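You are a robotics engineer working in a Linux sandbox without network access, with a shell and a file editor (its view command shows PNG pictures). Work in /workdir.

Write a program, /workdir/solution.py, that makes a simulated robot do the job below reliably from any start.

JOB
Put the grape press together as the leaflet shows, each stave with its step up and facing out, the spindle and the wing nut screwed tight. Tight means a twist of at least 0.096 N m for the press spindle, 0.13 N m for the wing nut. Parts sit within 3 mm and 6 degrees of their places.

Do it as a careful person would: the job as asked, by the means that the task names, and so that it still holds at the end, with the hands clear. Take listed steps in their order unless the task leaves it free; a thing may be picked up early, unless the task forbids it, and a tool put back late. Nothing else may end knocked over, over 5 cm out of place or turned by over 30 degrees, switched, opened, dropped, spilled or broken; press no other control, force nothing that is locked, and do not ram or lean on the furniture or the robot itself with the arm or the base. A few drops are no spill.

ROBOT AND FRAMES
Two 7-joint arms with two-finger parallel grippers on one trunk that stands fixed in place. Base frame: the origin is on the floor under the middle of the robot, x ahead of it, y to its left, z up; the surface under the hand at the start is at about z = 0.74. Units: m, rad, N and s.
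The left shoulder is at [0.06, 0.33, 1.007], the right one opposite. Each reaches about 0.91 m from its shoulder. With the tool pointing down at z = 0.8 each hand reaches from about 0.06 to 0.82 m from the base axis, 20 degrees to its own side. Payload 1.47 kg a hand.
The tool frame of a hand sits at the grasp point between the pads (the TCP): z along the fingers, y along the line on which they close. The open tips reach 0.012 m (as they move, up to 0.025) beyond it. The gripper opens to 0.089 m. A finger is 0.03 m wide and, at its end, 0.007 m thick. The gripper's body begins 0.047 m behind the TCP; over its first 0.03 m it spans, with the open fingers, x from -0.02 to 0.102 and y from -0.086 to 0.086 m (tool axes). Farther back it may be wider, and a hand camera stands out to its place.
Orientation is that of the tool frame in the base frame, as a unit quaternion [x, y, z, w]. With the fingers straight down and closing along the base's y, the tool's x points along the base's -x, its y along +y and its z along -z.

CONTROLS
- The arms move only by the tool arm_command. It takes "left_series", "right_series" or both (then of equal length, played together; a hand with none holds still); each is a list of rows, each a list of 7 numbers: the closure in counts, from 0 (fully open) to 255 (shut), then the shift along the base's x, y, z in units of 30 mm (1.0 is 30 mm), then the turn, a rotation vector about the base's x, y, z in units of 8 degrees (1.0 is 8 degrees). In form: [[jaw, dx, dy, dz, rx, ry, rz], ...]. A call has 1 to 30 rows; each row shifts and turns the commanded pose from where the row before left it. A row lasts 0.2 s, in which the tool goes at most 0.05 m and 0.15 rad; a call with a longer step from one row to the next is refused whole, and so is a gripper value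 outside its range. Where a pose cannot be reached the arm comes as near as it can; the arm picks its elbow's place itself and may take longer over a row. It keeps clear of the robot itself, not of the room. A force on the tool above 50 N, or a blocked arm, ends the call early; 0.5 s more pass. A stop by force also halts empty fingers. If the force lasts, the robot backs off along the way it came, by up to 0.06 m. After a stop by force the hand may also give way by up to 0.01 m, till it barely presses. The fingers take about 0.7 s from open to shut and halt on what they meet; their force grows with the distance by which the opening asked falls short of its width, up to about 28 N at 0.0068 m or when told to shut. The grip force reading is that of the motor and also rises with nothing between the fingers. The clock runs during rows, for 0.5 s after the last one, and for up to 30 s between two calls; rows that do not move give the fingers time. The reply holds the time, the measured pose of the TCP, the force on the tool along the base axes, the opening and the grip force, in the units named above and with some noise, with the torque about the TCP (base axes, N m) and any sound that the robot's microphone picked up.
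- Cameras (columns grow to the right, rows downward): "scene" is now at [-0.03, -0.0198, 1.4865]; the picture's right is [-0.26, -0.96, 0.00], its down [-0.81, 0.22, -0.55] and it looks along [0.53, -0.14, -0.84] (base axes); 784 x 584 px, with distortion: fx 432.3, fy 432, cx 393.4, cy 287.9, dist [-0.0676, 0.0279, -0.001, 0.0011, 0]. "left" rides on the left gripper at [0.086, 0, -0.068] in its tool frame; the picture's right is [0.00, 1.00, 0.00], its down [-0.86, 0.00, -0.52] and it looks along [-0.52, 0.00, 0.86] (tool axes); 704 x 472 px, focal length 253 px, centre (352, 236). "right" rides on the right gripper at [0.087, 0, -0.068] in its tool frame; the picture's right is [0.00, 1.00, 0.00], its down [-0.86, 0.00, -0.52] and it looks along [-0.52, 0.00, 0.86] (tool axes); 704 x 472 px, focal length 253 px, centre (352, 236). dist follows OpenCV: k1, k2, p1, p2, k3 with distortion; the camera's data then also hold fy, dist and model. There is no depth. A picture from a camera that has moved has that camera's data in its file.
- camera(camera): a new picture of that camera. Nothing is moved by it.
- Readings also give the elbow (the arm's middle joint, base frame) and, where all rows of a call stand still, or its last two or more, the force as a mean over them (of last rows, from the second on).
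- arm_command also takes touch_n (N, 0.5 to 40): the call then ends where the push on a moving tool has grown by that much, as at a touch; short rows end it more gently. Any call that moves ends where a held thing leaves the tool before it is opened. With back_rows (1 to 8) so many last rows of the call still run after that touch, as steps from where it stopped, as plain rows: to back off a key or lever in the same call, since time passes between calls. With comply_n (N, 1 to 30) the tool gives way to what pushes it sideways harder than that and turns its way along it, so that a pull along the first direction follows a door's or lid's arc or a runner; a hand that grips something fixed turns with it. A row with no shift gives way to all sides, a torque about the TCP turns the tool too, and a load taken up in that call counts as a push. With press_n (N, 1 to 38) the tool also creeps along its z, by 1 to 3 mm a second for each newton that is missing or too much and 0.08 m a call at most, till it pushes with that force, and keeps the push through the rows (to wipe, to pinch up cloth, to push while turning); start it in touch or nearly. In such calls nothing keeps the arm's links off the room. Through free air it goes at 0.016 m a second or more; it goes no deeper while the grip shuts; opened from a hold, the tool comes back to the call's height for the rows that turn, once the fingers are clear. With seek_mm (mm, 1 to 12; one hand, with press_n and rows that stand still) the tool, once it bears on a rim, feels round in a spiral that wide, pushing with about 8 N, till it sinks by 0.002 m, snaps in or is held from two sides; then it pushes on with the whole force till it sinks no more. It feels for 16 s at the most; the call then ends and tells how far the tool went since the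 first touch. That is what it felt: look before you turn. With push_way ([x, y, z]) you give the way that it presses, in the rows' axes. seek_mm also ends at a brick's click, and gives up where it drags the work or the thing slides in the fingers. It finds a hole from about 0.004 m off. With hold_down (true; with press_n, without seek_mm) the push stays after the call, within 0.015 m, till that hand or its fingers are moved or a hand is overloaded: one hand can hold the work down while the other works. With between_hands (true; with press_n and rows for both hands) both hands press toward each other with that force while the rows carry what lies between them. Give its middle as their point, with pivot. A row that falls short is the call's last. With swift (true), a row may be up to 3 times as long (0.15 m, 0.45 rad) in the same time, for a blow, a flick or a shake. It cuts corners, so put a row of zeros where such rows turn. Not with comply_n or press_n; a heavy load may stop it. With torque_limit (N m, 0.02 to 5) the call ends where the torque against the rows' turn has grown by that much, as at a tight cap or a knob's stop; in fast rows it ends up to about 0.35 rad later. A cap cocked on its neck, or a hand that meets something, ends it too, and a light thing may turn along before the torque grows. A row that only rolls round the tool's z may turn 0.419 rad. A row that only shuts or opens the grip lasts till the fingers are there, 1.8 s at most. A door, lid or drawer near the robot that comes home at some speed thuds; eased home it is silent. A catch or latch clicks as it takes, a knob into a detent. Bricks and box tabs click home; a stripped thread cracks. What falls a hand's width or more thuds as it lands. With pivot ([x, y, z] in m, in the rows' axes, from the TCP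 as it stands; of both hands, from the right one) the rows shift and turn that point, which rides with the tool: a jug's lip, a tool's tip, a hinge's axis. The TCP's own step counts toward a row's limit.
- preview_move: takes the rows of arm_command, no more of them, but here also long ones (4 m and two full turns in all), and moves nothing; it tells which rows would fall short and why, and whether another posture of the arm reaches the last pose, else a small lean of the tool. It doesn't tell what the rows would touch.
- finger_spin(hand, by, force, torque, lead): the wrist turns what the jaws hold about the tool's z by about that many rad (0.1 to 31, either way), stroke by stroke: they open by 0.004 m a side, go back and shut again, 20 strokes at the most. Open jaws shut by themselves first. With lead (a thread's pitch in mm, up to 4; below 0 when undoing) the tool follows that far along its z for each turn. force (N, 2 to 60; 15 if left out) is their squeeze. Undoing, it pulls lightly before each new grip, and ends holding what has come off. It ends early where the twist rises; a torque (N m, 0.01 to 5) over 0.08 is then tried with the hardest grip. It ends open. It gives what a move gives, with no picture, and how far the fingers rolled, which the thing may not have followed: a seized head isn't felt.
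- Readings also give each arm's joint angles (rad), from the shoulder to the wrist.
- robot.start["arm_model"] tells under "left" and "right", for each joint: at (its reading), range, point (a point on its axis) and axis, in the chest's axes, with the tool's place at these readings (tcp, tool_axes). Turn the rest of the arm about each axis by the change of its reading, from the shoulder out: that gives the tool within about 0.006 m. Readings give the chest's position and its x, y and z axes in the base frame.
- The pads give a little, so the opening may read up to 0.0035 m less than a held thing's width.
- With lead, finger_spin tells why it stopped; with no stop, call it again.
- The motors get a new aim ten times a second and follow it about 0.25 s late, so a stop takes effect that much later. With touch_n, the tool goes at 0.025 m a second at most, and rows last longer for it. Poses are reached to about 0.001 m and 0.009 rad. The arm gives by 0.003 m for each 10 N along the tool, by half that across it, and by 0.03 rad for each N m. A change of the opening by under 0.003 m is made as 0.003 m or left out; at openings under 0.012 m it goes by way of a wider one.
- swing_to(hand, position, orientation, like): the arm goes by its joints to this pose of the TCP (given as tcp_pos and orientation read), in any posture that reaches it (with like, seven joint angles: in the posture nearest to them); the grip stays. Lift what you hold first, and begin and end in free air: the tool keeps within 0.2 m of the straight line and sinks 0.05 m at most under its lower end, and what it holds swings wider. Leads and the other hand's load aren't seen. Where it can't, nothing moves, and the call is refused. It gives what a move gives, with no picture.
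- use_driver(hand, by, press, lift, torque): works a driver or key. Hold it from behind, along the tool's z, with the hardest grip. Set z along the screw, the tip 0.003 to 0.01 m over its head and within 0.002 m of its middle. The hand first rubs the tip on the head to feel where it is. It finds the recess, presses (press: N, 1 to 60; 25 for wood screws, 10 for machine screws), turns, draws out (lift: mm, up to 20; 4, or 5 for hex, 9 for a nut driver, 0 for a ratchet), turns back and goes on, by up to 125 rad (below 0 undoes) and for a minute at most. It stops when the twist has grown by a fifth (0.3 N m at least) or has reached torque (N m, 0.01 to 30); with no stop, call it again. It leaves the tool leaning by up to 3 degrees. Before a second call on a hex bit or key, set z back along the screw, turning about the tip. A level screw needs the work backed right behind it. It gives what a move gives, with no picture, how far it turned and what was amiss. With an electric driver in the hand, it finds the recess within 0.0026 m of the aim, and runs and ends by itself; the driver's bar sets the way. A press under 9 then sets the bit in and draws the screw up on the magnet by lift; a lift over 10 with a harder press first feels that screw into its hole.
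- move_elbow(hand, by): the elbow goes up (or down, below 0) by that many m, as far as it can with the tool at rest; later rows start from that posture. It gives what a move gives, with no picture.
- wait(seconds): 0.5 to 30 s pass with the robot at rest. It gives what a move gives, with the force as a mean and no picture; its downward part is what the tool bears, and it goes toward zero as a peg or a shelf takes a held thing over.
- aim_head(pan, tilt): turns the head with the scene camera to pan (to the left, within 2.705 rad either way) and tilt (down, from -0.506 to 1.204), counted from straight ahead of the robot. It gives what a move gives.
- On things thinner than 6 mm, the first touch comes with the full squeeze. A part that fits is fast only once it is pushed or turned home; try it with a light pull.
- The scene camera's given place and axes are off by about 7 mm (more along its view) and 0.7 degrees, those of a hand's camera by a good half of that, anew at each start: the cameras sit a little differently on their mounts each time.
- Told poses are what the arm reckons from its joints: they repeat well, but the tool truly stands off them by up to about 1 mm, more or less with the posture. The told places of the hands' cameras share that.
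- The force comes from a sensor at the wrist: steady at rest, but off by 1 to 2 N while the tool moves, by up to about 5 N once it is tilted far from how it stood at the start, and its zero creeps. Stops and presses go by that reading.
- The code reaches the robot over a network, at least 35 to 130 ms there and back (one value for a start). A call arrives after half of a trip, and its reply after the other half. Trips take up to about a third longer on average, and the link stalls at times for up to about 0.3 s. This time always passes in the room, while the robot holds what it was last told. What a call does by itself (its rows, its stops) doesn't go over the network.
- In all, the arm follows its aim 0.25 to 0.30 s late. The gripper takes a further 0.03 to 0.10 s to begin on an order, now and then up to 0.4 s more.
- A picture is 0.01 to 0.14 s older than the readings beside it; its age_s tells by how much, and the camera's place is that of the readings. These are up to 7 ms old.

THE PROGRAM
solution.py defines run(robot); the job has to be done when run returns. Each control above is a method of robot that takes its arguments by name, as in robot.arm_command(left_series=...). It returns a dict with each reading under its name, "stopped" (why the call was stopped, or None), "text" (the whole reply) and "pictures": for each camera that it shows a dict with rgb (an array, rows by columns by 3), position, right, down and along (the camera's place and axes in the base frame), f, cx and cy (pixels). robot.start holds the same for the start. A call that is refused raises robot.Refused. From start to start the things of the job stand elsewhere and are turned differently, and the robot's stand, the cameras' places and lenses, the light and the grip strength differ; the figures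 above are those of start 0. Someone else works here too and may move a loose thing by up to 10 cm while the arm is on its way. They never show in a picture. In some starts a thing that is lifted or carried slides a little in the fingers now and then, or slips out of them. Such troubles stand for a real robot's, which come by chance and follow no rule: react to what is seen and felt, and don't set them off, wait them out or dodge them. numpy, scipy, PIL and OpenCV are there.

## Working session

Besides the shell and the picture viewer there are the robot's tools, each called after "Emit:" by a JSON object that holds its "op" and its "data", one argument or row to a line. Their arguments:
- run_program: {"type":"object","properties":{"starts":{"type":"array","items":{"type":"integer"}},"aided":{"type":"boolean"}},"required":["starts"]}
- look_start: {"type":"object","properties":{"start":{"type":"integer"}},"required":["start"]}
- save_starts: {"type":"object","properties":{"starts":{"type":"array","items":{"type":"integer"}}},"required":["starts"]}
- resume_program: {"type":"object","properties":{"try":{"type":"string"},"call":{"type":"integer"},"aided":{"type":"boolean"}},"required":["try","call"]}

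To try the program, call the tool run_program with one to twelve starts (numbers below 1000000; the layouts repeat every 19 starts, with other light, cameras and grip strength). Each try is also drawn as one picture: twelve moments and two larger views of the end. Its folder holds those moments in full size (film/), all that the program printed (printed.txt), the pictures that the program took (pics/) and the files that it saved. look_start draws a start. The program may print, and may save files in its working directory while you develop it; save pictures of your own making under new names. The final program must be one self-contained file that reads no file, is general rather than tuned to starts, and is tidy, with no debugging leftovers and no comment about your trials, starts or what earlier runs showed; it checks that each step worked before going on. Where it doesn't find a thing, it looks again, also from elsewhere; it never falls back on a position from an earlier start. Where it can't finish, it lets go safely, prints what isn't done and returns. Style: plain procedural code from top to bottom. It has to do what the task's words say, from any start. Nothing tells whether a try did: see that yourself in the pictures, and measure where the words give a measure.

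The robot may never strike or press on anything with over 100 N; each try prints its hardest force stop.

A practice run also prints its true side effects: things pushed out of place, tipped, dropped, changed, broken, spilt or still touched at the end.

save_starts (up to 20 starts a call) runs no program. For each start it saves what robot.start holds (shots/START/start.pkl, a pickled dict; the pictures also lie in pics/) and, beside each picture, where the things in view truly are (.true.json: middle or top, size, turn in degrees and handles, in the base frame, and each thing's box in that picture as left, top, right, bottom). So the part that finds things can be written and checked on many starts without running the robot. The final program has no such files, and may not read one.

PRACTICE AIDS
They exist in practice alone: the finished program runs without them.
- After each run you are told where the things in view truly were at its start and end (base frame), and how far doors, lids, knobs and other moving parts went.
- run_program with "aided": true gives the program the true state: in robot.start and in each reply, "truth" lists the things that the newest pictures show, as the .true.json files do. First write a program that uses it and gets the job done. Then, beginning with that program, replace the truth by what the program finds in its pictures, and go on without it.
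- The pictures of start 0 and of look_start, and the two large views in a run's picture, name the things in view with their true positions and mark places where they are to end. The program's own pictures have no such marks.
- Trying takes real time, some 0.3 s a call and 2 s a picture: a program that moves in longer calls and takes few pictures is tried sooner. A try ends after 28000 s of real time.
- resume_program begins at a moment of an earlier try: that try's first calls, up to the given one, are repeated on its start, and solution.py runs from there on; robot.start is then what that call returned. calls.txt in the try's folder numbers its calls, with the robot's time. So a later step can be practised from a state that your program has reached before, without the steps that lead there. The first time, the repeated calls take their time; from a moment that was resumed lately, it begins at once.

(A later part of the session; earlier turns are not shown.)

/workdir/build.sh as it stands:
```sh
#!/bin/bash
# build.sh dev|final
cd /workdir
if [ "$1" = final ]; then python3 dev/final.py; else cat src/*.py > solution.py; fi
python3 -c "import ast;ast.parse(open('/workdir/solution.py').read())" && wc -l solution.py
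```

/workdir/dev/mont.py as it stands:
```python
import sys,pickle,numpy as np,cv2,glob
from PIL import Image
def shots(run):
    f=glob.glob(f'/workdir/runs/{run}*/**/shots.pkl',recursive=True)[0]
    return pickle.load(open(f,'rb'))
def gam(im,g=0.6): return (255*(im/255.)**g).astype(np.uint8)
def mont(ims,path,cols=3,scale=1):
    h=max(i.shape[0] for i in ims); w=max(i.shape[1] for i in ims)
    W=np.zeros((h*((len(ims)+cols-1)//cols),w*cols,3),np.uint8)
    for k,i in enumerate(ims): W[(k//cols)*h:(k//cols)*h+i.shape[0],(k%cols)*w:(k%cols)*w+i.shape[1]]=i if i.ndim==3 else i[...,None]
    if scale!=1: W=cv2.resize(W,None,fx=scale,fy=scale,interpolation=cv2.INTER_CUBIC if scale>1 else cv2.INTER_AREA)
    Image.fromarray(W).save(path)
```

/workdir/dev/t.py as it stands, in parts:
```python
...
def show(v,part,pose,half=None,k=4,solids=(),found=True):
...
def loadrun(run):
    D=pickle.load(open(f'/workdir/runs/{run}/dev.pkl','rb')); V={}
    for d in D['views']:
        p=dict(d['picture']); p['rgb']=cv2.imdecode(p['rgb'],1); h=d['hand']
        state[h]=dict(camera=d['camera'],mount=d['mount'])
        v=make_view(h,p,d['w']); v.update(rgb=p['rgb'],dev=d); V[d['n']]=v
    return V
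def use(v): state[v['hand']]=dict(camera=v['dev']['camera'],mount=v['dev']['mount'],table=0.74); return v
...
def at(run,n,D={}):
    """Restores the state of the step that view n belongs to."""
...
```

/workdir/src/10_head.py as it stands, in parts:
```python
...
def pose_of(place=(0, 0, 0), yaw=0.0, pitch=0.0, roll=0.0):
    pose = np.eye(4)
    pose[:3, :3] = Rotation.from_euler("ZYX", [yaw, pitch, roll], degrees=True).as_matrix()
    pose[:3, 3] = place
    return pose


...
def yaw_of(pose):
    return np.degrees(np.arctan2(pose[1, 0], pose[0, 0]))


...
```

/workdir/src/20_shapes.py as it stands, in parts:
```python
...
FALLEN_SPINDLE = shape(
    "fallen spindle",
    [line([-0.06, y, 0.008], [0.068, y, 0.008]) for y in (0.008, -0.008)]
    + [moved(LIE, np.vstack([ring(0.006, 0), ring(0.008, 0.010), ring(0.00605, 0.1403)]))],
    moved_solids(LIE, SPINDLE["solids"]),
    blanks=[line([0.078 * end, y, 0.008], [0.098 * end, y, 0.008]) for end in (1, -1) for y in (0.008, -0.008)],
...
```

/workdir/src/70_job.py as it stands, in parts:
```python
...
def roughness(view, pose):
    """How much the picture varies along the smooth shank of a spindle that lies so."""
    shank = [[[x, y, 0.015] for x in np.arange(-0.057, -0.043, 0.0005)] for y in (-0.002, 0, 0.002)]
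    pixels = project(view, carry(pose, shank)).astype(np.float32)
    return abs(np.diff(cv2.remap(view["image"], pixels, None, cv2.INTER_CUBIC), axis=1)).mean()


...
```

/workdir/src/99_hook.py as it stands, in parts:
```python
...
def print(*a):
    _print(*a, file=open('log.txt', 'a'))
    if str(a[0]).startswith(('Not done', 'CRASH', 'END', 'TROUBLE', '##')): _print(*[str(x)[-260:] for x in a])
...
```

```bash
cd /workdir; cat src/70_job.py; cat src/99_hook.py; cat dev/final.py; cat dev/x_fall2.py
```

```text
# ---------------------------------------------------------------- the staves

def pocket(angle):
    """The seat of the stave at this angle from the back of the press."""
    hoop = next(seat for part, seat in state["built"] if part is POCKET_HOOP)
    return pose_of(hoop[:3, 3], wrap(yaw_of(hoop), 180) + angle) @ pose_of((0.074, 0, 0))


def filled(angle):
    return built_in(STAVE, pocket(angle))


def stave_ways(sources, angle):
    """The hands and grips that take a stave from one of the sources to this pocket, easiest first."""
    ways = [(ease(hand, pose @ grip) + ease(hand, state["press"] @ pocket(angle) @ grip), hand, source, grip)
            for hand in HANDS for source, pose in sources for grip in (grip_pose(STAVE, g) for g in STAVE["grips"])]
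    return [way[1:] for way in sorted(ways, key=lambda way: tilt_of(way[3]) - way[0]) if way[0] > -np.inf]


def stand_stave(hand, angle):
    state[hand]["due"] = STAVE, pocket(angle)
    rim = pocket(angle) @ pose_of((0.005, 0, 0.022))
    travel(hand, shifted(goal_for(hand, rim), z=0.032))
    see_press(look(hand))
    touch_down(hand, goal_for(hand, rim))
    set_in(hand, goal_for(hand, pocket(angle)), 0.022, 0.0012)
    let_go(hand)


def empty_slot(rack, slot):
    state["slots"].remove(slot)
    rack["part"] = state["rack"] = rack_with(state["slots"])


def stave_from_rack(angle):
    """Takes a stave from the rack to this pocket. Tells whether a hand can do that."""
    rack = find(state["rack"])
    for hand, slot, grip in stave_ways([(slot, rack["pose"] @ SLOTS[slot]) for slot in state["slots"]], angle):
        view = sight(hand, rack, rack["pose"] @ SLOTS[slot] @ grip, 0.026)
        if not view:
            raise Trouble("the rack isn't where it was")
        if stands_at(view, STAVE, rack["pose"] @ SLOTS[slot], 0.35) is None:
            empty_slot(rack, slot)
            raise Trouble("a stave is missing from the rack")
        grasp(hand, STAVE, rack["pose"] @ SLOTS[slot], grip, 0.0204)
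        stand_stave(hand, angle)
        empty_slot(rack, slot)
        confirm(hand, STAVE, pocket(angle))
        return True
    return False


def stave_from_pocket(source, angle):
    for hand, _, grip in stave_ways([(source, state["press"] @ pocket(source))], angle):
        travel(hand, shifted(state["press"] @ pocket(source) @ grip, z=0.075))
        set_jaws(hand, 0.026)
        see_press(look(hand))
        grasp(hand, STAVE, state["press"] @ pocket(source), grip, 0.022)
        stand_stave(hand, angle)
        state["built"] = [(part, seat) for part, seat in state["built"] if apart(seat, pocket(source)) > 0.01]
        confirm(hand, STAVE, pocket(angle))
        return True
    return False


def fill_pocket(angle, spare):
    """Stands a stave in a pocket. Where no hand can serve it from the rack, the stave goes by way of the spare one."""
    if not (filled(angle) or stave_from_rack(angle)
            or (filled(spare) or stave_from_rack(spare)) and stave_from_pocket(spare, angle)):
        raise Trouble("no stave can be brought to its pocket")


# ---------------------------------------------------------------- a spindle that has fallen

IN_STAND = pose_of((0, 0, 0.007))
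RAISING_GRIP = grip_pose(FALLEN_SPINDLE, pinch(0, 0.0135, 180, 50))


def roughness(view, pose):
    """How much the picture varies along the smooth shank of a spindle that lies so."""
    shank = [[[x, y, 0.015] for x in np.arange(-0.057, -0.043, 0.0005)] for y in (-0.002, 0, 0.002)]
    pixels = project(view, carry(pose, shank)).astype(np.float32)
    return abs(np.diff(cv2.remap(view["image"], pixels, None, cv2.INTER_CUBIC), axis=1)).mean()


def find_fallen_spindle(first):
    """The spindle's pose on the table. Its thread tells it from other lines, and its top from its foot."""
    for overview in overviews(first):
        centre = pose_of((state["press"][0, 3] - 0.02, overview["tool"][1, 3], 0))
        for pose, seen in candidates(overview, FALLEN_SPINDLE, centre, 0.21):
            if seen > 0.6:
                view = look_over(overview["hand"], pose, 0)
                ways = [refit(view, FALLEN_SPINDLE, pose @ pose_of(yaw=turn), 0.015) for turn in (0, 180)]
                pose, seen = min(ways, key=lambda way: roughness(view, way[0]))
                if seen > 0.6 and roughness(view, pose @ pose_of(yaw=180)) > 1.7 * roughness(view, pose):
                    return pose
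    raise Trouble("the spindle wasn't found")


def take_fallen_spindle(hand, pose, grip):
    thing = dict(part=FALLEN_SPINDLE, pose=pose)
    if not sight(hand, thing, pose @ grip, 0.028):
        raise Trouble("the spindle has rolled away")
    grasp(hand, FALLEN_SPINDLE, thing["pose"], grip)


def raise_spindle(hand):
    """Lays a fallen spindle in a clear place. From there this hand takes it with leaning fingers to its stand."""
    pose = find_fallen_spindle(hand)
    helper, grip = choose_grip({}, FALLEN_SPINDLE, pose, seats_at(0))
    take_fallen_spindle(helper, pose, grip)
    points = np.vstack([FALLEN_SPINDLE["sparse"][:, :3], carry(RAISING_GRIP, hand_points(0.028))])
    pose = max((pose_of(place, turn) for place in side_places(helper, 0.04) for turn in ROUND),
               key=lambda spot: ease(helper, spot @ grip) + ease(hand, spot @ RAISING_GRIP) + room(spot, points))
    put_down(helper, pose, 0)
    let_go(helper)
    take_fallen_spindle(hand, pose, RAISING_GRIP)
    load = state[hand]["load"]
    load.update(part=SPINDLE, held=load["held"] @ LIE, home=load["home"] @ LIE)
    seats = [inverse(state["press"]) @ find(STAND)["pose"] @ IN_STAND @ turn for turn in seats_at(0)]
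    put_down(hand, state["press"] @ best_seat(hand, load["held"], seats)[1], 0.03)
    let_go(hand)


# ---------------------------------------------------------------- the threads

PITCH = 0.002


def turn(hand, angle, **options):
    """Turns the tool clockwise about the upright, following the thread."""
    count = int(np.ceil(abs(angle) / 15))
    return play(hand, [np.array([0, 0, -PITCH * angle / 360, 0, 0, -np.radians(angle)]) / count] * count, **options)


def stroke(hand, limit):
    """Screws by half a turn, the last of it in small steps. Tells whether the twist has reached the limit."""
    end, twists = yaw_of(state[hand]["aim"]) - 180, [-1.0, -1.0, -1.0]
    turn(hand, 180, torque_limit=0.08)
    while np.mean(sorted(twists)[-3:]) < limit:
        rest = wrap(yaw_of(state[hand]["aim"]) - end - 90) + 90
        if rest < 0.5:
            return False
        turn(hand, min(rest, 4))
        twists.append(reading(hand, "ft_torque")[2])
    return True


def screw_down(hand, way, tight, opening):
    """Screws the held part down by about that way, till the twist is tight. The jaws open so wide to turn back."""
    part, idle = state[hand]["load"]["part"], []
    for count in range(int(2 * way / PITCH) + 8):
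        idle.append(reading(hand, "ft_torque")[2])
        set_jaws(hand, 0)
        if stroke(hand, np.median(idle) + tight):
            if abs(count * PITCH / 2 - way) > 0.004:
                raise Trouble(f"the {part['name']} gets tight at the wrong height")
            return
        if state[hand]["load"]:
            level = tool(hand)[2, 3]
            sink(hand, level)
            rise(hand, 0.006, step=0.001, touch_n=5)
            if tool(hand)[2, 3] > level + 0.003:
                raise Trouble(f"the thread of the {part['name']} didn't catch")
            sink(hand, level)
            state[hand]["load"] = None
        set_jaws(hand, opening)
        play(hand, [[0, 0, 0, 0, 0, np.pi / 8]] * 8)
    raise Trouble(f"the {part['name']} doesn't get tight")


def screw_in_spindle():
    if state.pop("missed", None) is SPINDLE:
        raise_spindle(state["last"])
    seats = seats_at(0.056)
    hand, stand = fetch(STAND, seats, SPINDLE, IN_STAND, 0.04)
    seat = best_seat(hand, state[hand]["load"]["held"], seats, turn=120)[1]
    bring(hand, seat, 0.03)
    set_in(hand, goal_for(hand, seat), 0, 0.001)
    screw_down(hand, 0.010, 0.14, 0.03)
    stand["part"] = EMPTY_STAND
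    let_go(hand)
    state["built"].append((SPINDLE, pose_of((0, 0, 0.046))))


def screw_on_nut():
    seats = seats_at(0.1795)
    hand, nut = fetch(NUT, seats)
    seat = best_seat(hand, state[hand]["load"]["held"], seats, turn=120)[1]
    bring(hand, seat, 0.0068)
    touch_down(hand, goal_for(hand, seat @ pose_of((0.005, 0, 0.0068))))
    set_in(hand, goal_for(hand, seat), 0.0068, 0.002, doubt=0.0014)
    screw_down(hand, 0.012, 0.23, FULL_OPENING)
    forget(nut)
    let_go(hand)
    state["built"].append((NUT, pose_of((0, 0, 0.1686))))


# ---------------------------------------------------------------- the job

def get_ready():
    """Finds the base, calibrates both hand cameras on it and looks where the parts lie."""
    state.update(loose=[], built=[], press=find_base())
    if not (calibrate("right") and calibrate("left")):
        raise Trouble("the press base wasn't seen clearly")
    state["built"].append((BASE, np.eye(4)))
    survey([state["rack"], TOP_HOOP, BLOCK, BLOCK], "left")
    survey([POCKET_HOOP, PLATE, DISC, STAND, NUT], "right")


STEPS = [
    ("the search for the parts", get_ready, ()),
    ("the drain disc", put_on, (DISC, seats_at(0.04), 0.016, 0.001)),
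    ("the pocket hoop", put_on, (POCKET_HOOP, seats_at(0.04, (0, 180)), 0.0295, 0.0012)),
    *[("the back staves", fill_pocket, (angle, 90)) for angle in (-90, -60, -30, 0, 30, 60, 90)],
    *[("the front staves", fill_pocket, (angle, 120)) for angle in (-120, -150, 180, 150, 120)],
    ("the top hoop", put_on, (TOP_HOOP, seats_at(0.1262), 0.0188, 0.0015, 0.0105)),
    ("the spindle", screw_in_spindle, ()),
    ("the pressing plate", put_on, (PLATE, seats_at(0.056), 0.1303, 0.002, 0.024)),
    ("the first block", put_on, (BLOCK, seats_at(0.112), 0.0743, 0.002)),
    ("the second block", put_on, (BLOCK, seats_at(0.1403), 0.046, 0.002)),
    ("the wing nut", screw_on_nut, ()),
]


def begin():
    start = state["reading"] = robot.start
    slots = list(range(len(SLOTS)))
    state.update(loose=[], built=[], chest=pose_of(start["chest position"]), slots=slots, rack=rack_with(slots))
    for hand in HANDS:
        model = start["arm_model"][hand]
        state[hand] = dict(model=model, shoulder=carry(state["chest"], model["point"][0]), aim=tool(hand), jaw=0,
                           camera=inverse(tool(hand)) @ told_camera(start["pictures"][hand]), mount=np.zeros(6),
                           table=0.74, load=None, due=None, settled=True)


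def run(the_robot):
    global robot
    robot = the_robot
    begin()
    for number, (_, step, arguments) in enumerate(STEPS):
        for _ in range(5):
            fault = attempt(step, *arguments)
            if not fault:
                break
            for hand in HANDS:
                attempt(free_hand, hand)
        else:
            print(f"Not done, because {fault}: {', '.join(dict.fromkeys(name for name, _, _ in STEPS[number:]))}.")
            break
    for hand in HANDS:
        attempt(travel, hand, PARKS[hand])


# ---------------------------------------------------------------- dev hook
import pickle, time, copy, inspect, traceback
np.set_printoptions(suppress=True, linewidth=200, precision=1)
DEV = dict(calls=0, views=[], snaps={}, poses={})
_print = print
def print(*a):
    _print(*a, file=open('log.txt', 'a'))
    if str(a[0]).startswith(('Not done', 'CRASH', 'END', 'TROUBLE', '##')): _print(*[str(x)[-260:] for x in a])
_ti = Trouble.__init__
def _init(self, m):
    _ti(self, m); print('TROUBLE c%d' % DEV['calls'], m, *([_mm(tool(state['last']))] if 'slipped' in m else []))
Trouble.__init__ = _init
RESUME = None
#RESUME
def _mm(p): return '[%s|%.1f t%.1f]' % (' '.join('%.1f' % v for v in p[:3, 3] * 1000), yaw_of(p), tilt_of(p))
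def _who():
    return '/'.join(list(dict.fromkeys(f.function for f in inspect.stack(0)[2:8][::-1] if not f.function.startswith(('_', '<')) and f.function not in ('play', 'call', 'run', 'move', 'f')))[-2:])
_call = call
def call(control, **a):
    try:
        r = _call(control, **a)
    except robot.Refused as e:
        print('REFUSED', control, str(e)[:300]); raise
    DEV['calls'] += 1
    h = a.get('hand') or ('left' if 'left_series' in a else 'right')
    DEV['poses'][DEV['calls']] = (h, tool(h), r[h + '_wrist_force'], r[h + '_ft_torque'])
    if control != 'wait':
        ex = [l for l in r['text'].split('\n') if not l.startswith(('left_', 'right_', 'chest', 'head', 'time', 'stops so', 'left joints', 'right joints')) and 'mean force' not in l]
        ex = [e.replace("; the commanded pose now lies on the row's line, as far along as the tool got", '').replace('the force on the tool changed by as much as was asked', 'TOUCH') for e in ex]
        print(' c%d %.0f %s %s %s F%s T%s w%.1f %s' % (DEV['calls'], r['time'], h[0], _who(), _mm(tool(h)), r[h + '_wrist_force'], r[h + '_ft_torque'], r[h + '_grip_width'] * 1000, ex or ''))
    return r
_make_view = make_view
def make_view(hand, picture, width):
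    v = _make_view(hand, picture, width); DEV['calls'] += 1; v['n'] = DEV['calls']
    DEV['views'].append(dict(hand=hand, n=v['n'], who=_who(), w=width, mount=state[hand]['mount'].copy(), camera=state[hand]['camera'],
        picture={k: (cv2.imencode('.png', np.asarray(x))[1] if k == 'rgb' else x) for k, x in picture.items()}, fits=[],
        things=[(t['part']['name'], t['pose'].copy()) for t in things_about()], slots=list(state.get('slots', []))))
    v['dev'] = DEV['views'][-1]
    return v
_fit = fit
def fit(views, part, start, *a, **k):
    p, q = _fit(views, part, start, *a, **k)
    if part['name'] == 'load': return p, q
    views[-1]['dev']['fits'].append((part['name'], p.copy(), q, _who()))
    if q > 0.55 or 'scan' not in _who():
        print('   FIT v%d %s %s %s q%.2f moved %s' % (views[-1]['n'], _who(), part['name'], _mm(p), q, _mm(inverse(start) @ p)))
    return p, q
_set_in = set_in
def set_in(hand, goal, *a, **k):
    c = DEV['calls']; name = state[hand]['load']['part']['name']
    try:
        return _set_in(hand, goal, *a, **k)
    finally:
        print('  SET', name, hand, 'calls', DEV['calls'] - c, 'off', (inverse(goal) @ tool(hand))[:3, 3] * 1000 * [1, 1, -1])
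_stands_at = stands_at
def stands_at(view, part, pose, least):
    p = _stands_at(view, part, pose, least)
    if p is None: print('## doubt c%d' % DEV['calls'], part['name'], least)
    return p
_touch_down = touch_down
def touch_down(hand, goal):
    held = state[hand]['load']['held']; _touch_down(hand, goal)
    print('  RIM', hand, '%.1f' % ((state[hand]['load']['held'] - held)[2, 3] * 1000))
_see_load = see_load
def see_load(view):
    load = state[view['hand']]['load']; held = load['held']
    _see_load(view)
    print('  HELD', load['part']['name'], (load['held'] - held)[:3, 3] * 1000, 'tilt %.1f' % tilt_of(inverse(held) @ load['held']))
_run = run
def run(r):
    global begin
    t = time.process_time()
    def logged(i, name, step, args):
        key = '%02d %s %s' % (i, name, args[0] if step is fill_pocket else '')
        def f(*a):
            print('STEP', key, 'call', DEV['calls'], 'cpu %.0f' % (time.process_time() - t))
            DEV['snaps'][(DEV['calls'], i, key)] = pickle.dumps({k: v for k, v in state.items() if k != 'reading'})
            pickle.dump(DEV, open('dev.pkl', 'wb')) if i in (3, 15) else 0
            step(*a)
        return name, f, args
    STEPS[:] = [logged(i, *s) for i, s in enumerate(STEPS)]
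    if RESUME:
        import base64, zlib
        DEV['calls'], i, blob = RESUME
        def begin():
            state.update(pickle.loads(zlib.decompress(base64.b64decode(blob)))); state['reading'] = r.start
            for h in HANDS: state[h].setdefault('due', None)
            known = {p['name']: p for p in globals().values() if isinstance(p, dict) and 'sparse' in p}
            known['stave rack'] = state['rack'] = rack_with(state['slots'])
            for th in state['loose']: th['part'] = known.get(th['part']['name'], th['part'])
            state['built'] = [(known[p['name']], s) for p, s in state['built']]
        STEPS[:] = STEPS[i:]
        if 'experiment' in globals(): STEPS[:] = [('experiment', experiment, ())]
    try:
        _run(r)
    except Exception as e:
        print('TB', traceback.format_exc()); print('CRASH', repr(e))
    print('END calls', DEV['calls'], 'cpu %.0f' % (time.process_time() - t))
    pickle.dump(DEV, open('dev.pkl', 'wb'))
import glob
s=''.join(open(f).read() for f in sorted(glob.glob('/workdir/src/[1-8]*.py')))
a="yaws=list(yaws),\n                groups=edges, **facts)"
assert a in s
s=s.replace(a,"yaws=list(yaws),\n                **facts)")
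open('/workdir/solution.py','w').write(s)

def experiment():
    rng = np.random.default_rng(int(abs(state['press'][0, 3] * 1e7)))
    for k in range(3):
        hand, stand = fetch(STAND, seats_at(0.056), SPINDLE, IN_STAND, 0.04)
        start = shifted(state[hand]['aim'], z=1.05 - state[hand]['aim'][2, 3]); move(hand, start)
        way = (state['press'] - start)[:3, 3] * [1, 1, 0] + [rng.uniform(-0.03, 0.08), 0, 0]
        n = int(rng.integers(2, 6)); row = list(way / np.linalg.norm(way) * 0.025 / 0.03) + [0, 0, 0]
        state[hand]['load'] = None
        call('arm_command', **{hand + '_series': [[255] + row] * n + [[190] + row] * 3 + [[190] + [0] * 6] * 8})
        state[hand].update(aim=tool(hand), jaw=0); play(hand, [np.zeros(6)] * 3)
        c = DEV['calls']; robot.camera(camera='scene'); DEV['calls'] += 1
        for t in range(2):
            fault = attempt(raise_spindle, hand)
            print('## RAISE', k, t, fault, 'calls', c, DEV['calls'])
            if not fault: break
            for h in HANDS: attempt(free_hand, h)
            if 'found' in fault: return
        else: return
STEPS[:] = STEPS[:3] + [('experiment', experiment, ())]
_put = put_on
```

```bash
cd /workdir; cat dev/t.py dev/t34.py dev/t38.py; grep -n "RAISE\|TROUBLE" runs/034_start9/log.txt; grep -n "FIT" runs/034_start9/log.txt | awk -F' ' '{print}' | tail -60 | cut -c1-170
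```

```text
import sys,glob,pickle,json,time
sys.path.insert(0,'/workdir/dev')
from mont import shots,gam,mont
exec(''.join(open(f).read() for f in sorted(glob.glob('/workdir/src/*.py')) if not f.endswith('99_hook.py')))
np.set_printoptions(suppress=True,linewidth=170,precision=2)
CAM=pose_of([0.0865,0,-0.068]); _a=np.arcsin(0.5185); CAM[:3,:3]=np.array([[0,1,0],[-np.cos(_a),0,-np.sin(_a)],[-np.sin(_a),0,np.cos(_a)]]).T
def load(run):
    s=shots(run)
    for h in ('left','right'):
        cs=[c for c in s if c['hand']==h]
        if not cs: continue
        Ts=[]
        for c in cs:
            T=pose_of(c['tcp']); T[:3,:3]=Rotation.from_quat(c['quat']).as_matrix(); Ts.append(inverse(T)@told_camera(c))
        T=np.median(Ts,0); T[:3,:3]=Rotation.from_matrix(T[:3,:3]).as_matrix()
        state[h]=dict(camera=T,mount=np.zeros(6))
    V=[]
    for c in s:
        if c['hand']=='scene': continue
        v=make_view(c['hand'],c,c['w']); v['name']=c['name']; v['rgb']=c['rgb']; V.append(v)
    return V,s[0].get('T')
def show(v,part,pose,half=None,k=4,solids=(),found=True):
    e=moved(pose,part['edges']); px=project(v,e[:,:3])
    vis=in_picture(v,px)&~hidden(v,e[:,:3],[*v['solids'],*moved_solids(pose,part['solids']),*solids])
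    q=px[vis] if vis.any() else px
    c=(q.min(0)+q.max(0))/2; half=half or int((q.max(0)-q.min(0)).max()/2+10)
    x0,y0=int(c[0]-half),int(c[1]-half); 
    if k is None or k>20: k=(k or 500)/(2*half)
    M=np.array([[k,0,-k*x0],[0,k,-k*y0]],float)
    im=cv2.warpAffine(gam(v['rgb'],0.6),M,(int(2*half*k),int(2*half*k)),flags=cv2.INTER_CUBIC)
    for p in px[vis]: cv2.circle(im,(int(round((p[0]-x0)*k*8)),int(round((p[1]-y0)*k*8))),8,(0,255,0),-1,cv2.LINE_AA,3)
    return im
def residuals(items,part):
    """items: (view,pose,mount,solids). Per edge group: offset along the level normal and in z (mm)."""
    for gi,g in enumerate(part['groups']):
        A=[];b=[];nv=0;nc=0
        sub=dict(part,edges=g)
        for v,pose,mount,sol in items:
            state[v['hand']]['mount']=mount
            m=match(v,sub,pose,2,sol); nv+=m['visible']; nc+=m['close']
            if not len(m['points']): continue
            idx=[np.argmin(abs(g[:,:3]-p).sum(1)) for p in m['points']]; t=g[idx,3:]
            n=np.c_[t[:,1],-t[:,0],0*t[:,0]]; z=np.tile([0,0,1.],(len(t),1))
            if abs(t[0,2])>0.9: n=np.tile([1.,0,0],(len(t),1)); z=np.tile([0,1.,0],(len(t),1))
            f=lambda d:((project(v,carry(pose,m['points']+d))-m['pixels'])*m['normals']).sum(1)
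            e=f(0); A.append(np.c_[f(n*1e-3)-e,f(z*1e-3)-e]); b.append(-e)
        if not A: print(gi,'none'); continue
        A=np.vstack(A); b=np.concatenate(b); x=np.zeros(2)
        for _ in range(20):
            w=1/(1+((A@x-b)/0.4)**2); x=np.linalg.solve(A.T@(A*w[:,None])+np.eye(2)*1e-1,A.T@(b*w))
        print(gi,'p0',g[0,:3]*1000,'out,z',x,'n',len(b),'vis',nv,'close %.2f'%(nc/max(nv,1)),'mad %.2f'%np.median(abs(A@x-b)))
RUNS=['013_start19','013_start21']+['014_start%d'%k for k in (0,9,26,30,35,41)]
def profile(items,r,z,solids=(),reach=2.5,bins=180):
    part=shape([ring(r,z,bins)],solids); A=[];B=[]
    for v,pose,mount,sol in items:
        state[v['hand']]['mount']=mount; m=match(v,part,pose,reach,sol)
        if not len(m['points']): continue
        c=inverse(pose)@camera_of(v); d=np.c_[(m['pixels']-v['centre'])/v['f'],np.ones(len(m['pixels']))]@c[:3,:3].T
        P=c[:3,3]+d*((z-c[2,3])/d[:,2])[:,None]; A.append(np.arctan2(P[:,1],P[:,0])); B.append(np.hypot(P[:,0],P[:,1]))
    A=np.concatenate(A);B=np.concatenate(B); k=np.round(A/2/np.pi*bins).astype(int)%bins
    pr=np.array([np.median(B[k==i]) if (k==i).any() else np.nan for i in range(bins)]); pr[np.isnan(pr)]=np.nanmean(pr)
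    F=np.fft.rfft(pr-pr.mean())/bins*2; top=np.argsort(-abs(F))[:3]
    print('mean %.2f'%(pr.mean()*1e3),[(int(n),round(abs(F[n])*1e3,2),round(-np.degrees(np.angle(F[n]))/max(n,1),1)) for n in top],'min %.2f max %.2f'%(pr.min()*1e3,pr.max()*1e3))
    return pr
def tune(make,x,items,slack,rounds=4):
    """items: list of [views,pose,mount,solids]; fits geometry parameters (mm) with a free pose per item."""
    names=list(x); v0=np.array([x[n] for n in names],float)
    mk=lambda v:make(**{n:a*1e-3 for n,a in zip(names,v)})
    for it in range(rounds):
        part=mk(v0); D=[(mk(v0+np.eye(len(v0))[i]*1e-4)['edges'][:,:3]-part['edges'][:,:3])/1e-4 for i in range(len(v0))]
        from scipy.spatial import cKDTree
        tree=cKDTree(part['edges'][:,:3]); N=np.eye(len(v0))*3.; g=np.zeros(len(v0)); Q=[]
        for I in items:
            vs,p,m,sol=I; state[vs[0]['hand']]['mount']=m; p,q=fit(vs,part,p,slack,sol,reaches=(2.5,2,1.5)); I[1]=p; Q.append(q); rows=[];es=[]
            for v in vs:
                mm=match(v,part,p,2,sol)
                if not len(mm['points']): continue
                idx=tree.query(mm['points'])[1]; f=lambda P:((project(v,carry(p,P))-mm['pixels'])*mm['normals']).sum(1)
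                e=f(mm['points']); rows.append(np.c_[np.array([(f(mm['points']+d[idx]*1e-2)-e)/1e-2 for d in D]).T,np.array([(f(carry(nudge(np.eye(6)[i]*1e-5),mm['points']))-e)/1e-5*slack[i] for i in range(6)]).T]); es.append(e)
            A=np.vstack(rows); e=np.concatenate(es); w=1/(1+(e/0.5)**2); H=A.T@(A*w[:,None]); b=A.T@(e*w); n=len(v0)
            C=np.linalg.inv(H[n:,n:]+np.eye(6)*0.36); N+=H[:n,:n]-H[:n,n:]@C@H[n:,:n]; g+=b[:n]-H[:n,n:]@C@b[n:]
        v0=v0-1.5*np.linalg.solve(N,g)
    print({n:round(float(a),2) for n,a in zip(names,v0)},'q',np.array(Q))
    return mk(v0)
def loadrun(run):
    D=pickle.load(open(f'/workdir/runs/{run}/dev.pkl','rb')); V={}
    for d in D['views']:
        p=dict(d['picture']); p['rgb']=cv2.imdecode(p['rgb'],1); h=d['hand']
        state[h]=dict(camera=d['camera'],mount=d['mount'])
        v=make_view(h,p,d['w']); v.update(rgb=p['rgb'],dev=d); V[d['n']]=v
    return V
def use(v): state[v['hand']]=dict(camera=v['dev']['camera'],mount=v['dev']['mount'],table=0.74); return v
def fitted(v,name,k=-1): return [f for f in v['dev']['fits'] if f[0]==name][k][1]
def at(run,n,D={}):
    """Restores the state of the step that view n belongs to."""
    if run not in D: D[run]=pickle.load(open(f'/workdir/runs/{run}/dev.pkl','rb'))['snaps']
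    k=max(k for k in D[run] if k[0]<n); state.update(pickle.loads(D[run][k]))
    known={p['name']:p for p in globals().values() if isinstance(p,dict) and 'sparse' in p}
    state['built']=[(known[p['name']],s) for p,s in state['built']]
    for th in state['loose']: th['part']=known.get(th['part']['name'],th['part']) if 'rack' not in th['part']['name'] else th['part']
    return k
exec(open('/workdir/dev/t.py').read())
import sys
V=loadrun(sys.argv[1]); ns=[int(a) for a in sys.argv[2:]] or list(V)[-6:]
ims=[gam(V[n]['rgb'],0.7) for n in ns]
for im,n in zip(ims,ns): cv2.putText(im,str(n),(5,20),0,0.7,(255,0,0),2)
while len(ims)%2: ims.append(ims[0]*0)
cv2.imwrite('/workdir/pics/m.png',np.vstack([np.hstack(ims[i:i+2]) for i in range(0,len(ims),2)])[...,::-1])
exec(open('/workdir/dev/t.py').read())
V=loadrun('033_start157'); F=FALLEN_SPINDLE; ims=[]
for n in (466,469,472,476,495):
    at('033_start157',463); v=use(V[n]); true=pose_of((0.562,-0.285,0.74),83) if n<490 else fitted(v,'fallen spindle')
    p,q=refit(v,F,true,0.005); print(n,p[:3,3]*1e3,yaw_of(p),q,agreement(v,F,p),[(round(agreement(v,F,f[1]),2),round(f[2],2)) for f in v['dev']['fits']])
    pl=grid(true[:3,3],0.02,0.003); s,w=search(v,F,[pose_of(true[:3,3],y) for y in F['yaws']],pl); print('  ',s.max(),pl[s.argmax()]*1e3,F['yaws'][w[s.argmax()]])
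    ims.append(show(v,F,p,k=380))
cv2.imwrite('/workdir/pics/m.png',np.hstack([cv2.resize(i,(380,380)) for i in ims])[...,::-1])
123:TROUBLE c102 the pocket hoop slipped out of the fingers [422.8 -338.8 901.8|121.4 t0.1]
134:TROUBLE c111 the fingers struck something at the pocket hoop
247:## RAISE 0 0 None calls 151 213
306:TROUBLE c264 the spindle wasn't found
307:## RAISE 1 0 the spindle wasn't found calls 226 264
131:   FIT v109 sight/refit pocket hoop [490.0 -307.0 740.4|2.4 t0.0] q0.49 moved [-0.5 -0.3 -0.1|0.0 t0.0]
140:   FIT v116 sight/refit pocket hoop [489.8 -307.4 740.4|-1.3 t0.0] q0.44 moved [-0.2 -0.4 0.0|0.3 t0.0]
141:   FIT v116 candidates/refit pocket hoop [470.3 -307.6 740.3|31.6 t0.0] q0.88 moved [0.4 0.2 -0.1|-0.4 t0.0]
142:   FIT v116 candidates/refit pocket hoop [447.9 -311.0 740.4|44.8 t0.0] q0.38 moved [-0.1 0.1 -0.0|-0.2 t0.0]
143:   FIT v116 candidates/refit pocket hoop [460.2 -291.3 740.8|29.0 t0.0] q0.44 moved [0.1 -0.4 0.4|0.0 t0.0]
148:   FIT v121 sight/refit pocket hoop [470.4 -307.6 740.2|31.6 t0.0] q0.89 moved [0.2 -0.1 -0.2|-0.0 t0.0]
158:   FIT v130 bring/see_press press [461.9 -41.0 740.6|-0.1 t0.0] q0.83 moved [0.3 -0.2 0.2|-0.0 t0.0]
167:   FIT v138 confirm/see_press press [462.1 -40.8 740.8|-0.1 t0.0] q0.85 moved [0.2 0.2 0.4|-0.0 t0.0]
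168:   FIT v138 stands_at/refit pocket hoop [460.8 -41.7 780.8|-0.1 t0.0] q0.91 moved [-0.3 0.1 -0.0|0.0 t0.0]
174:   FIT v143 sight/refit spindle's stand [431.2 -508.0 740.3|-25.7 t0.0] q0.99 moved [0.1 -0.2 -0.1|-0.2 t0.0]
184:   FIT v155 candidates/refit fallen spindle [439.3 -369.4 740.4|84.7 t0.0] q0.73 moved [-0.2 -0.2 -0.0|-0.3 t0.0]
186:   FIT v158 find_fallen_spindle/refit fallen spindle [436.7 -378.2 740.4|85.3 t0.0] q0.78 moved [0.2 -0.4 -0.0|-1.4 t0.0]
187:   FIT v158 find_fallen_spindle/refit fallen spindle [438.3 -358.2 740.5|-94.5 t0.0] q0.77 moved [0.8 0.1 0.1|-1.2 t0.0]
188:   FIT v155 candidates/refit fallen spindle [443.2 -609.6 740.4|90.2 t0.0] q0.67 moved [-1.4 -1.1 -0.0|-0.8 t0.0]
190:   FIT v161 find_fallen_spindle/refit fallen spindle [437.1 -617.8 740.3|85.6 t0.0] q0.55 moved [-1.2 0.0 -0.0|-0.6 t0.0]
191:   FIT v161 find_fallen_spindle/refit fallen spindle [436.9 -616.6 740.3|-94.1 t0.0] q0.52 moved [1.0 -0.2 -0.1|-0.3 t0.0]
192:   FIT v155 candidates/refit fallen spindle [437.1 -398.3 740.4|87.0 t0.0] q0.66 moved [-0.0 -1.0 -0.0|-1.0 t0.0]
194:   FIT v164 find_fallen_spindle/refit fallen spindle [436.9 -384.2 740.4|86.6 t0.0] q0.57 moved [0.1 0.2 0.0|-1.5 t0.0]
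195:   FIT v164 find_fallen_spindle/refit fallen spindle [435.6 -390.7 740.5|-92.1 t0.0] q0.48 moved [-0.5 -0.5 0.1|-0.2 t0.0]
197:   FIT v167 candidates/refit fallen spindle [363.3 34.0 740.4|57.8 t0.0] q0.36 moved [0.8 -0.9 -0.0|-1.2 t0.0]
198:   FIT v167 candidates/refit fallen spindle [299.6 -49.2 740.5|3.8 t0.0] q0.60 moved [-1.5 0.1 0.0|0.8 t0.0]
199:   FIT v167 candidates/refit fallen spindle [268.8 -113.9 740.4|33.4 t0.0] q0.52 moved [-1.0 0.9 0.0|0.4 t0.0]
201:   FIT v170 candidates/refit fallen spindle [455.2 -357.6 740.5|85.5 t0.0] q0.65 moved [1.7 0.1 0.0|1.5 t0.0]
203:   FIT v173 find_fallen_spindle/refit fallen spindle [448.7 -362.0 740.4|86.5 t0.0] q0.71 moved [0.6 0.6 -0.1|-0.0 t0.0]
204:   FIT v173 find_fallen_spindle/refit fallen spindle [440.0 -361.6 740.4|-93.3 t0.0] q0.44 moved [0.0 -0.2 -0.0|0.2 t0.0]
208:   FIT v177 sight/refit fallen spindle [444.3 -359.8 740.3|85.1 t0.0] q0.90 moved [-0.8 0.3 -0.1|-0.4 t0.0]
228:   FIT v196 sight/refit fallen spindle [344.3 -374.1 740.3|15.4 t0.0] q0.84 moved [-0.9 -0.1 -0.1|0.4 t0.0]
252:   FIT v218 sight/refit spindle's stand [430.8 -507.8 740.4|-25.7 t0.0] q0.95 moved [-0.5 0.1 0.0|0.0 t0.0]
262:   FIT v230 candidates/refit fallen spindle [443.7 -609.3 740.4|90.0 t0.0] q0.68 moved [-1.5 -0.5 -0.1|-1.0 t0.0]
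264:   FIT v233 find_fallen_spindle/refit fallen spindle [440.0 -617.4 740.4|90.0 t0.0] q0.55 moved [-0.1 -0.3 -0.0|0.9 t0.0]
265:   FIT v233 find_fallen_spindle/refit fallen spindle [439.9 -616.7 740.3|-90.1 t0.0] q0.57 moved [0.4 0.2 -0.0|0.8 t0.0]
266:   FIT v230 candidates/refit fallen spindle [460.3 -320.1 740.4|82.2 t0.0] q0.59 moved [-0.3 -0.2 -0.0|0.2 t0.0]
267:   FIT v230 candidates/refit fallen spindle [443.4 -243.8 740.4|90.1 t0.0] q0.61 moved [0.1 -0.3 -0.0|-1.9 t0.0]
269:   FIT v236 find_fallen_spindle/refit fallen spindle [432.2 -247.3 740.4|86.2 t0.0] q0.39 moved [-1.5 0.2 -0.0|0.1 t0.0]
270:   FIT v236 find_fallen_spindle/refit fallen spindle [433.5 -237.5 740.4|-93.6 t0.0] q0.41 moved [-1.3 0.0 -0.0|0.3 t0.0]
272:   FIT v239 candidates/refit fallen spindle [360.1 32.9 740.4|58.5 t0.0] q0.42 moved [-1.7 0.2 0.0|-0.5 t0.0]
273:   FIT v239 candidates/refit fallen spindle [299.5 -50.0 740.5|3.4 t0.0] q0.55 moved [-2.7 -0.2 0.1|0.4 t0.0]
274:   FIT v239 candidates/refit fallen spindle [549.9 56.5 740.4|134.6 t0.0] q0.32 moved [-1.1 0.0 -0.0|0.6 t0.0]
276:   FIT v242 candidates/refit fallen spindle [432.6 -248.7 740.4|80.0 t0.0] q0.49 moved [-0.0 -0.5 -0.0|0.0 t0.0]
277:   FIT v242 candidates/refit fallen spindle [460.7 -313.6 740.5|83.3 t0.0] q0.62 moved [1.9 0.6 0.0|0.3 t0.0]
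279:   FIT v245 find_fallen_spindle/refit fallen spindle [444.9 -311.7 740.5|81.4 t0.0] q0.62 moved [-0.2 0.8 0.0|0.1 t0.0]
280:   FIT v245 find_fallen_spindle/refit fallen spindle [451.5 -302.6 740.4|-98.1 t0.0] q0.85 moved [1.0 -0.1 -0.1|0.7 t0.0]
281:   FIT v242 candidates/refit fallen spindle [347.8 -439.0 740.4|164.4 t0.0] q0.38 moved [0.9 -2.4 -0.0|-1.6 t0.0]
283:   FIT v248 candidates/refit fallen spindle [445.0 -320.2 740.4|81.3 t0.0] q0.65 moved [-0.3 0.1 -0.0|0.3 t0.0]
285:   FIT v251 find_fallen_spindle/refit fallen spindle [447.1 -320.7 740.3|79.4 t0.0] q0.59 moved [-0.5 -0.2 -0.1|1.2 t0.0]
286:   FIT v251 find_fallen_spindle/refit fallen spindle [448.9 -304.6 740.4|-101.9 t0.0] q0.50 moved [-0.6 -0.2 -0.0|-0.2 t0.0]
287:   FIT v248 candidates/refit fallen spindle [461.5 -314.0 740.4|81.7 t0.0] q0.60 moved [-2.2 0.3 -0.0|0.7 t0.0]
288:   FIT v248 candidates/refit fallen spindle [297.0 -432.4 740.4|91.0 t0.0] q0.50 moved [-0.5 1.2 -0.0|-3.0 t0.0]
291:   FIT v255 candidates/refit fallen spindle [292.0 210.6 740.6|169.8 t0.0] q0.27 moved [-0.9 0.0 0.0|-0.2 t0.0]
292:   FIT v255 candidates/refit fallen spindle [372.7 123.6 740.6|116.1 t0.0] q0.37 moved [-1.7 -0.9 0.0|0.1 t0.0]
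293:   FIT v255 candidates/refit fallen spindle [299.6 262.8 740.6|149.5 t0.0] q0.32 moved [-2.3 1.0 0.0|-0.5 t0.0]
295:   FIT v258 candidates/refit fallen spindle [294.1 83.3 740.6|23.3 t0.0] q0.05 moved [2.2 5.3 -0.0|0.3 t0.0]
296:   FIT v258 candidates/refit fallen spindle [544.3 52.8 740.6|130.9 t0.0] q0.41 moved [2.2 -0.8 -0.0|-0.1 t0.0]
297:   FIT v258 candidates/refit fallen spindle [379.7 109.4 740.6|123.8 t0.0] q0.52 moved [-2.7 -0.1 -0.0|0.8 t0.0]
299:   FIT v261 candidates/refit fallen spindle [291.2 219.1 740.5|166.2 t0.0] q0.39 moved [0.1 -1.0 -0.0|-1.8 t0.0]
300:   FIT v261 candidates/refit fallen spindle [374.6 124.2 740.6|119.7 t0.0] q0.35 moved [-0.7 -1.4 -0.0|1.7 t0.0]
301:   FIT v261 candidates/refit fallen spindle [286.1 299.9 740.6|31.2 t0.0] q0.53 moved [-0.1 -0.2 0.0|2.2 t0.0]
303:   FIT v264 candidates/refit fallen spindle [299.6 244.8 740.6|163.5 t0.0] q0.34 moved [1.8 -1.1 0.0|-0.5 t0.0]
304:   FIT v264 candidates/refit fallen spindle [477.6 261.3 740.6|166.2 t0.0] q0.30 moved [-1.9 1.4 0.0|0.2 t0.0]
305:   FIT v264 candidates/refit fallen spindle [296.6 299.9 740.6|15.4 t0.0] q0.31 moved [-1.5 0.1 0.0|1.4 t0.0]
```

```bash
cd /workdir; cat > dev/t40.py <<'E'
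exec(open('/workdir/dev/t.py').read())
V=loadrun('034_start9'); F=FALLEN_SPINDLE; ims=[]
for n in (158,173,245,251):
    at('034_start9',n); v=use(V[n])
    for f in v['dev']['fits']:
        p=f[1]; print(n,p[:3,3]*1e3,round(yaw_of(p),1),round(f[2],2),roughness(v,p),roughness(v,p@pose_of(yaw=180)))
        ims.append(show(v,F,p,k=380))
ims=[cv2.resize(i,(380,380)) for i in ims]
cv2.imwrite('/workdir/pics/m.png',np.vstack([np.hstack(ims[:4]),np.hstack(ims[4:8])])[...,::-1])
E
python3 dev/t40.py
```

```text
158 [ 436.69 -378.21  740.39] 85.3 0.78 3.105466 1.57849
158 [ 438.3  -358.18  740.46] -94.5 0.77 1.6145701 0.65887535
173 [ 448.66 -362.    740.41] 86.5 0.71 1.1840478 3.1317341
173 [ 440.02 -361.64  740.44] -93.3 0.44 1.6636924 0.96037203
245 [ 444.88 -311.7   740.52] 81.4 0.62 1.3783056 1.9174751
245 [ 451.51 -302.59  740.39] -98.1 0.85 4.6675496 4.032194
251 [ 447.06 -320.72  740.3 ] 79.4 0.59 2.0934474 4.4327006
251 [ 448.94 -304.55  740.36] -101.9 0.5 2.7161133 2.4444711
```

View /workdir/pics/m.png

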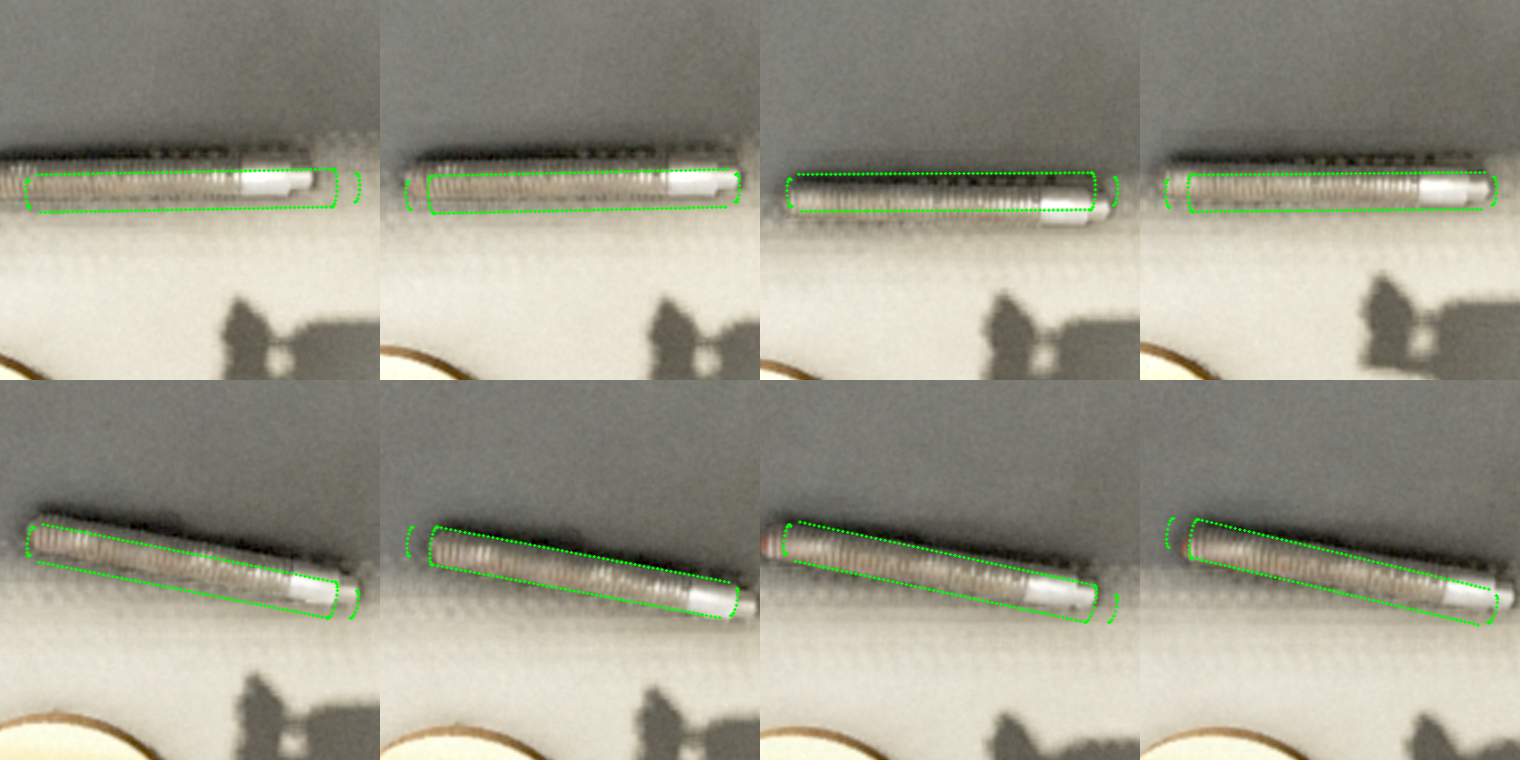

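```bash
cd /workdir; cp -r src old/src_035; ./build.sh dev
```

```text
1390 solution.py
```

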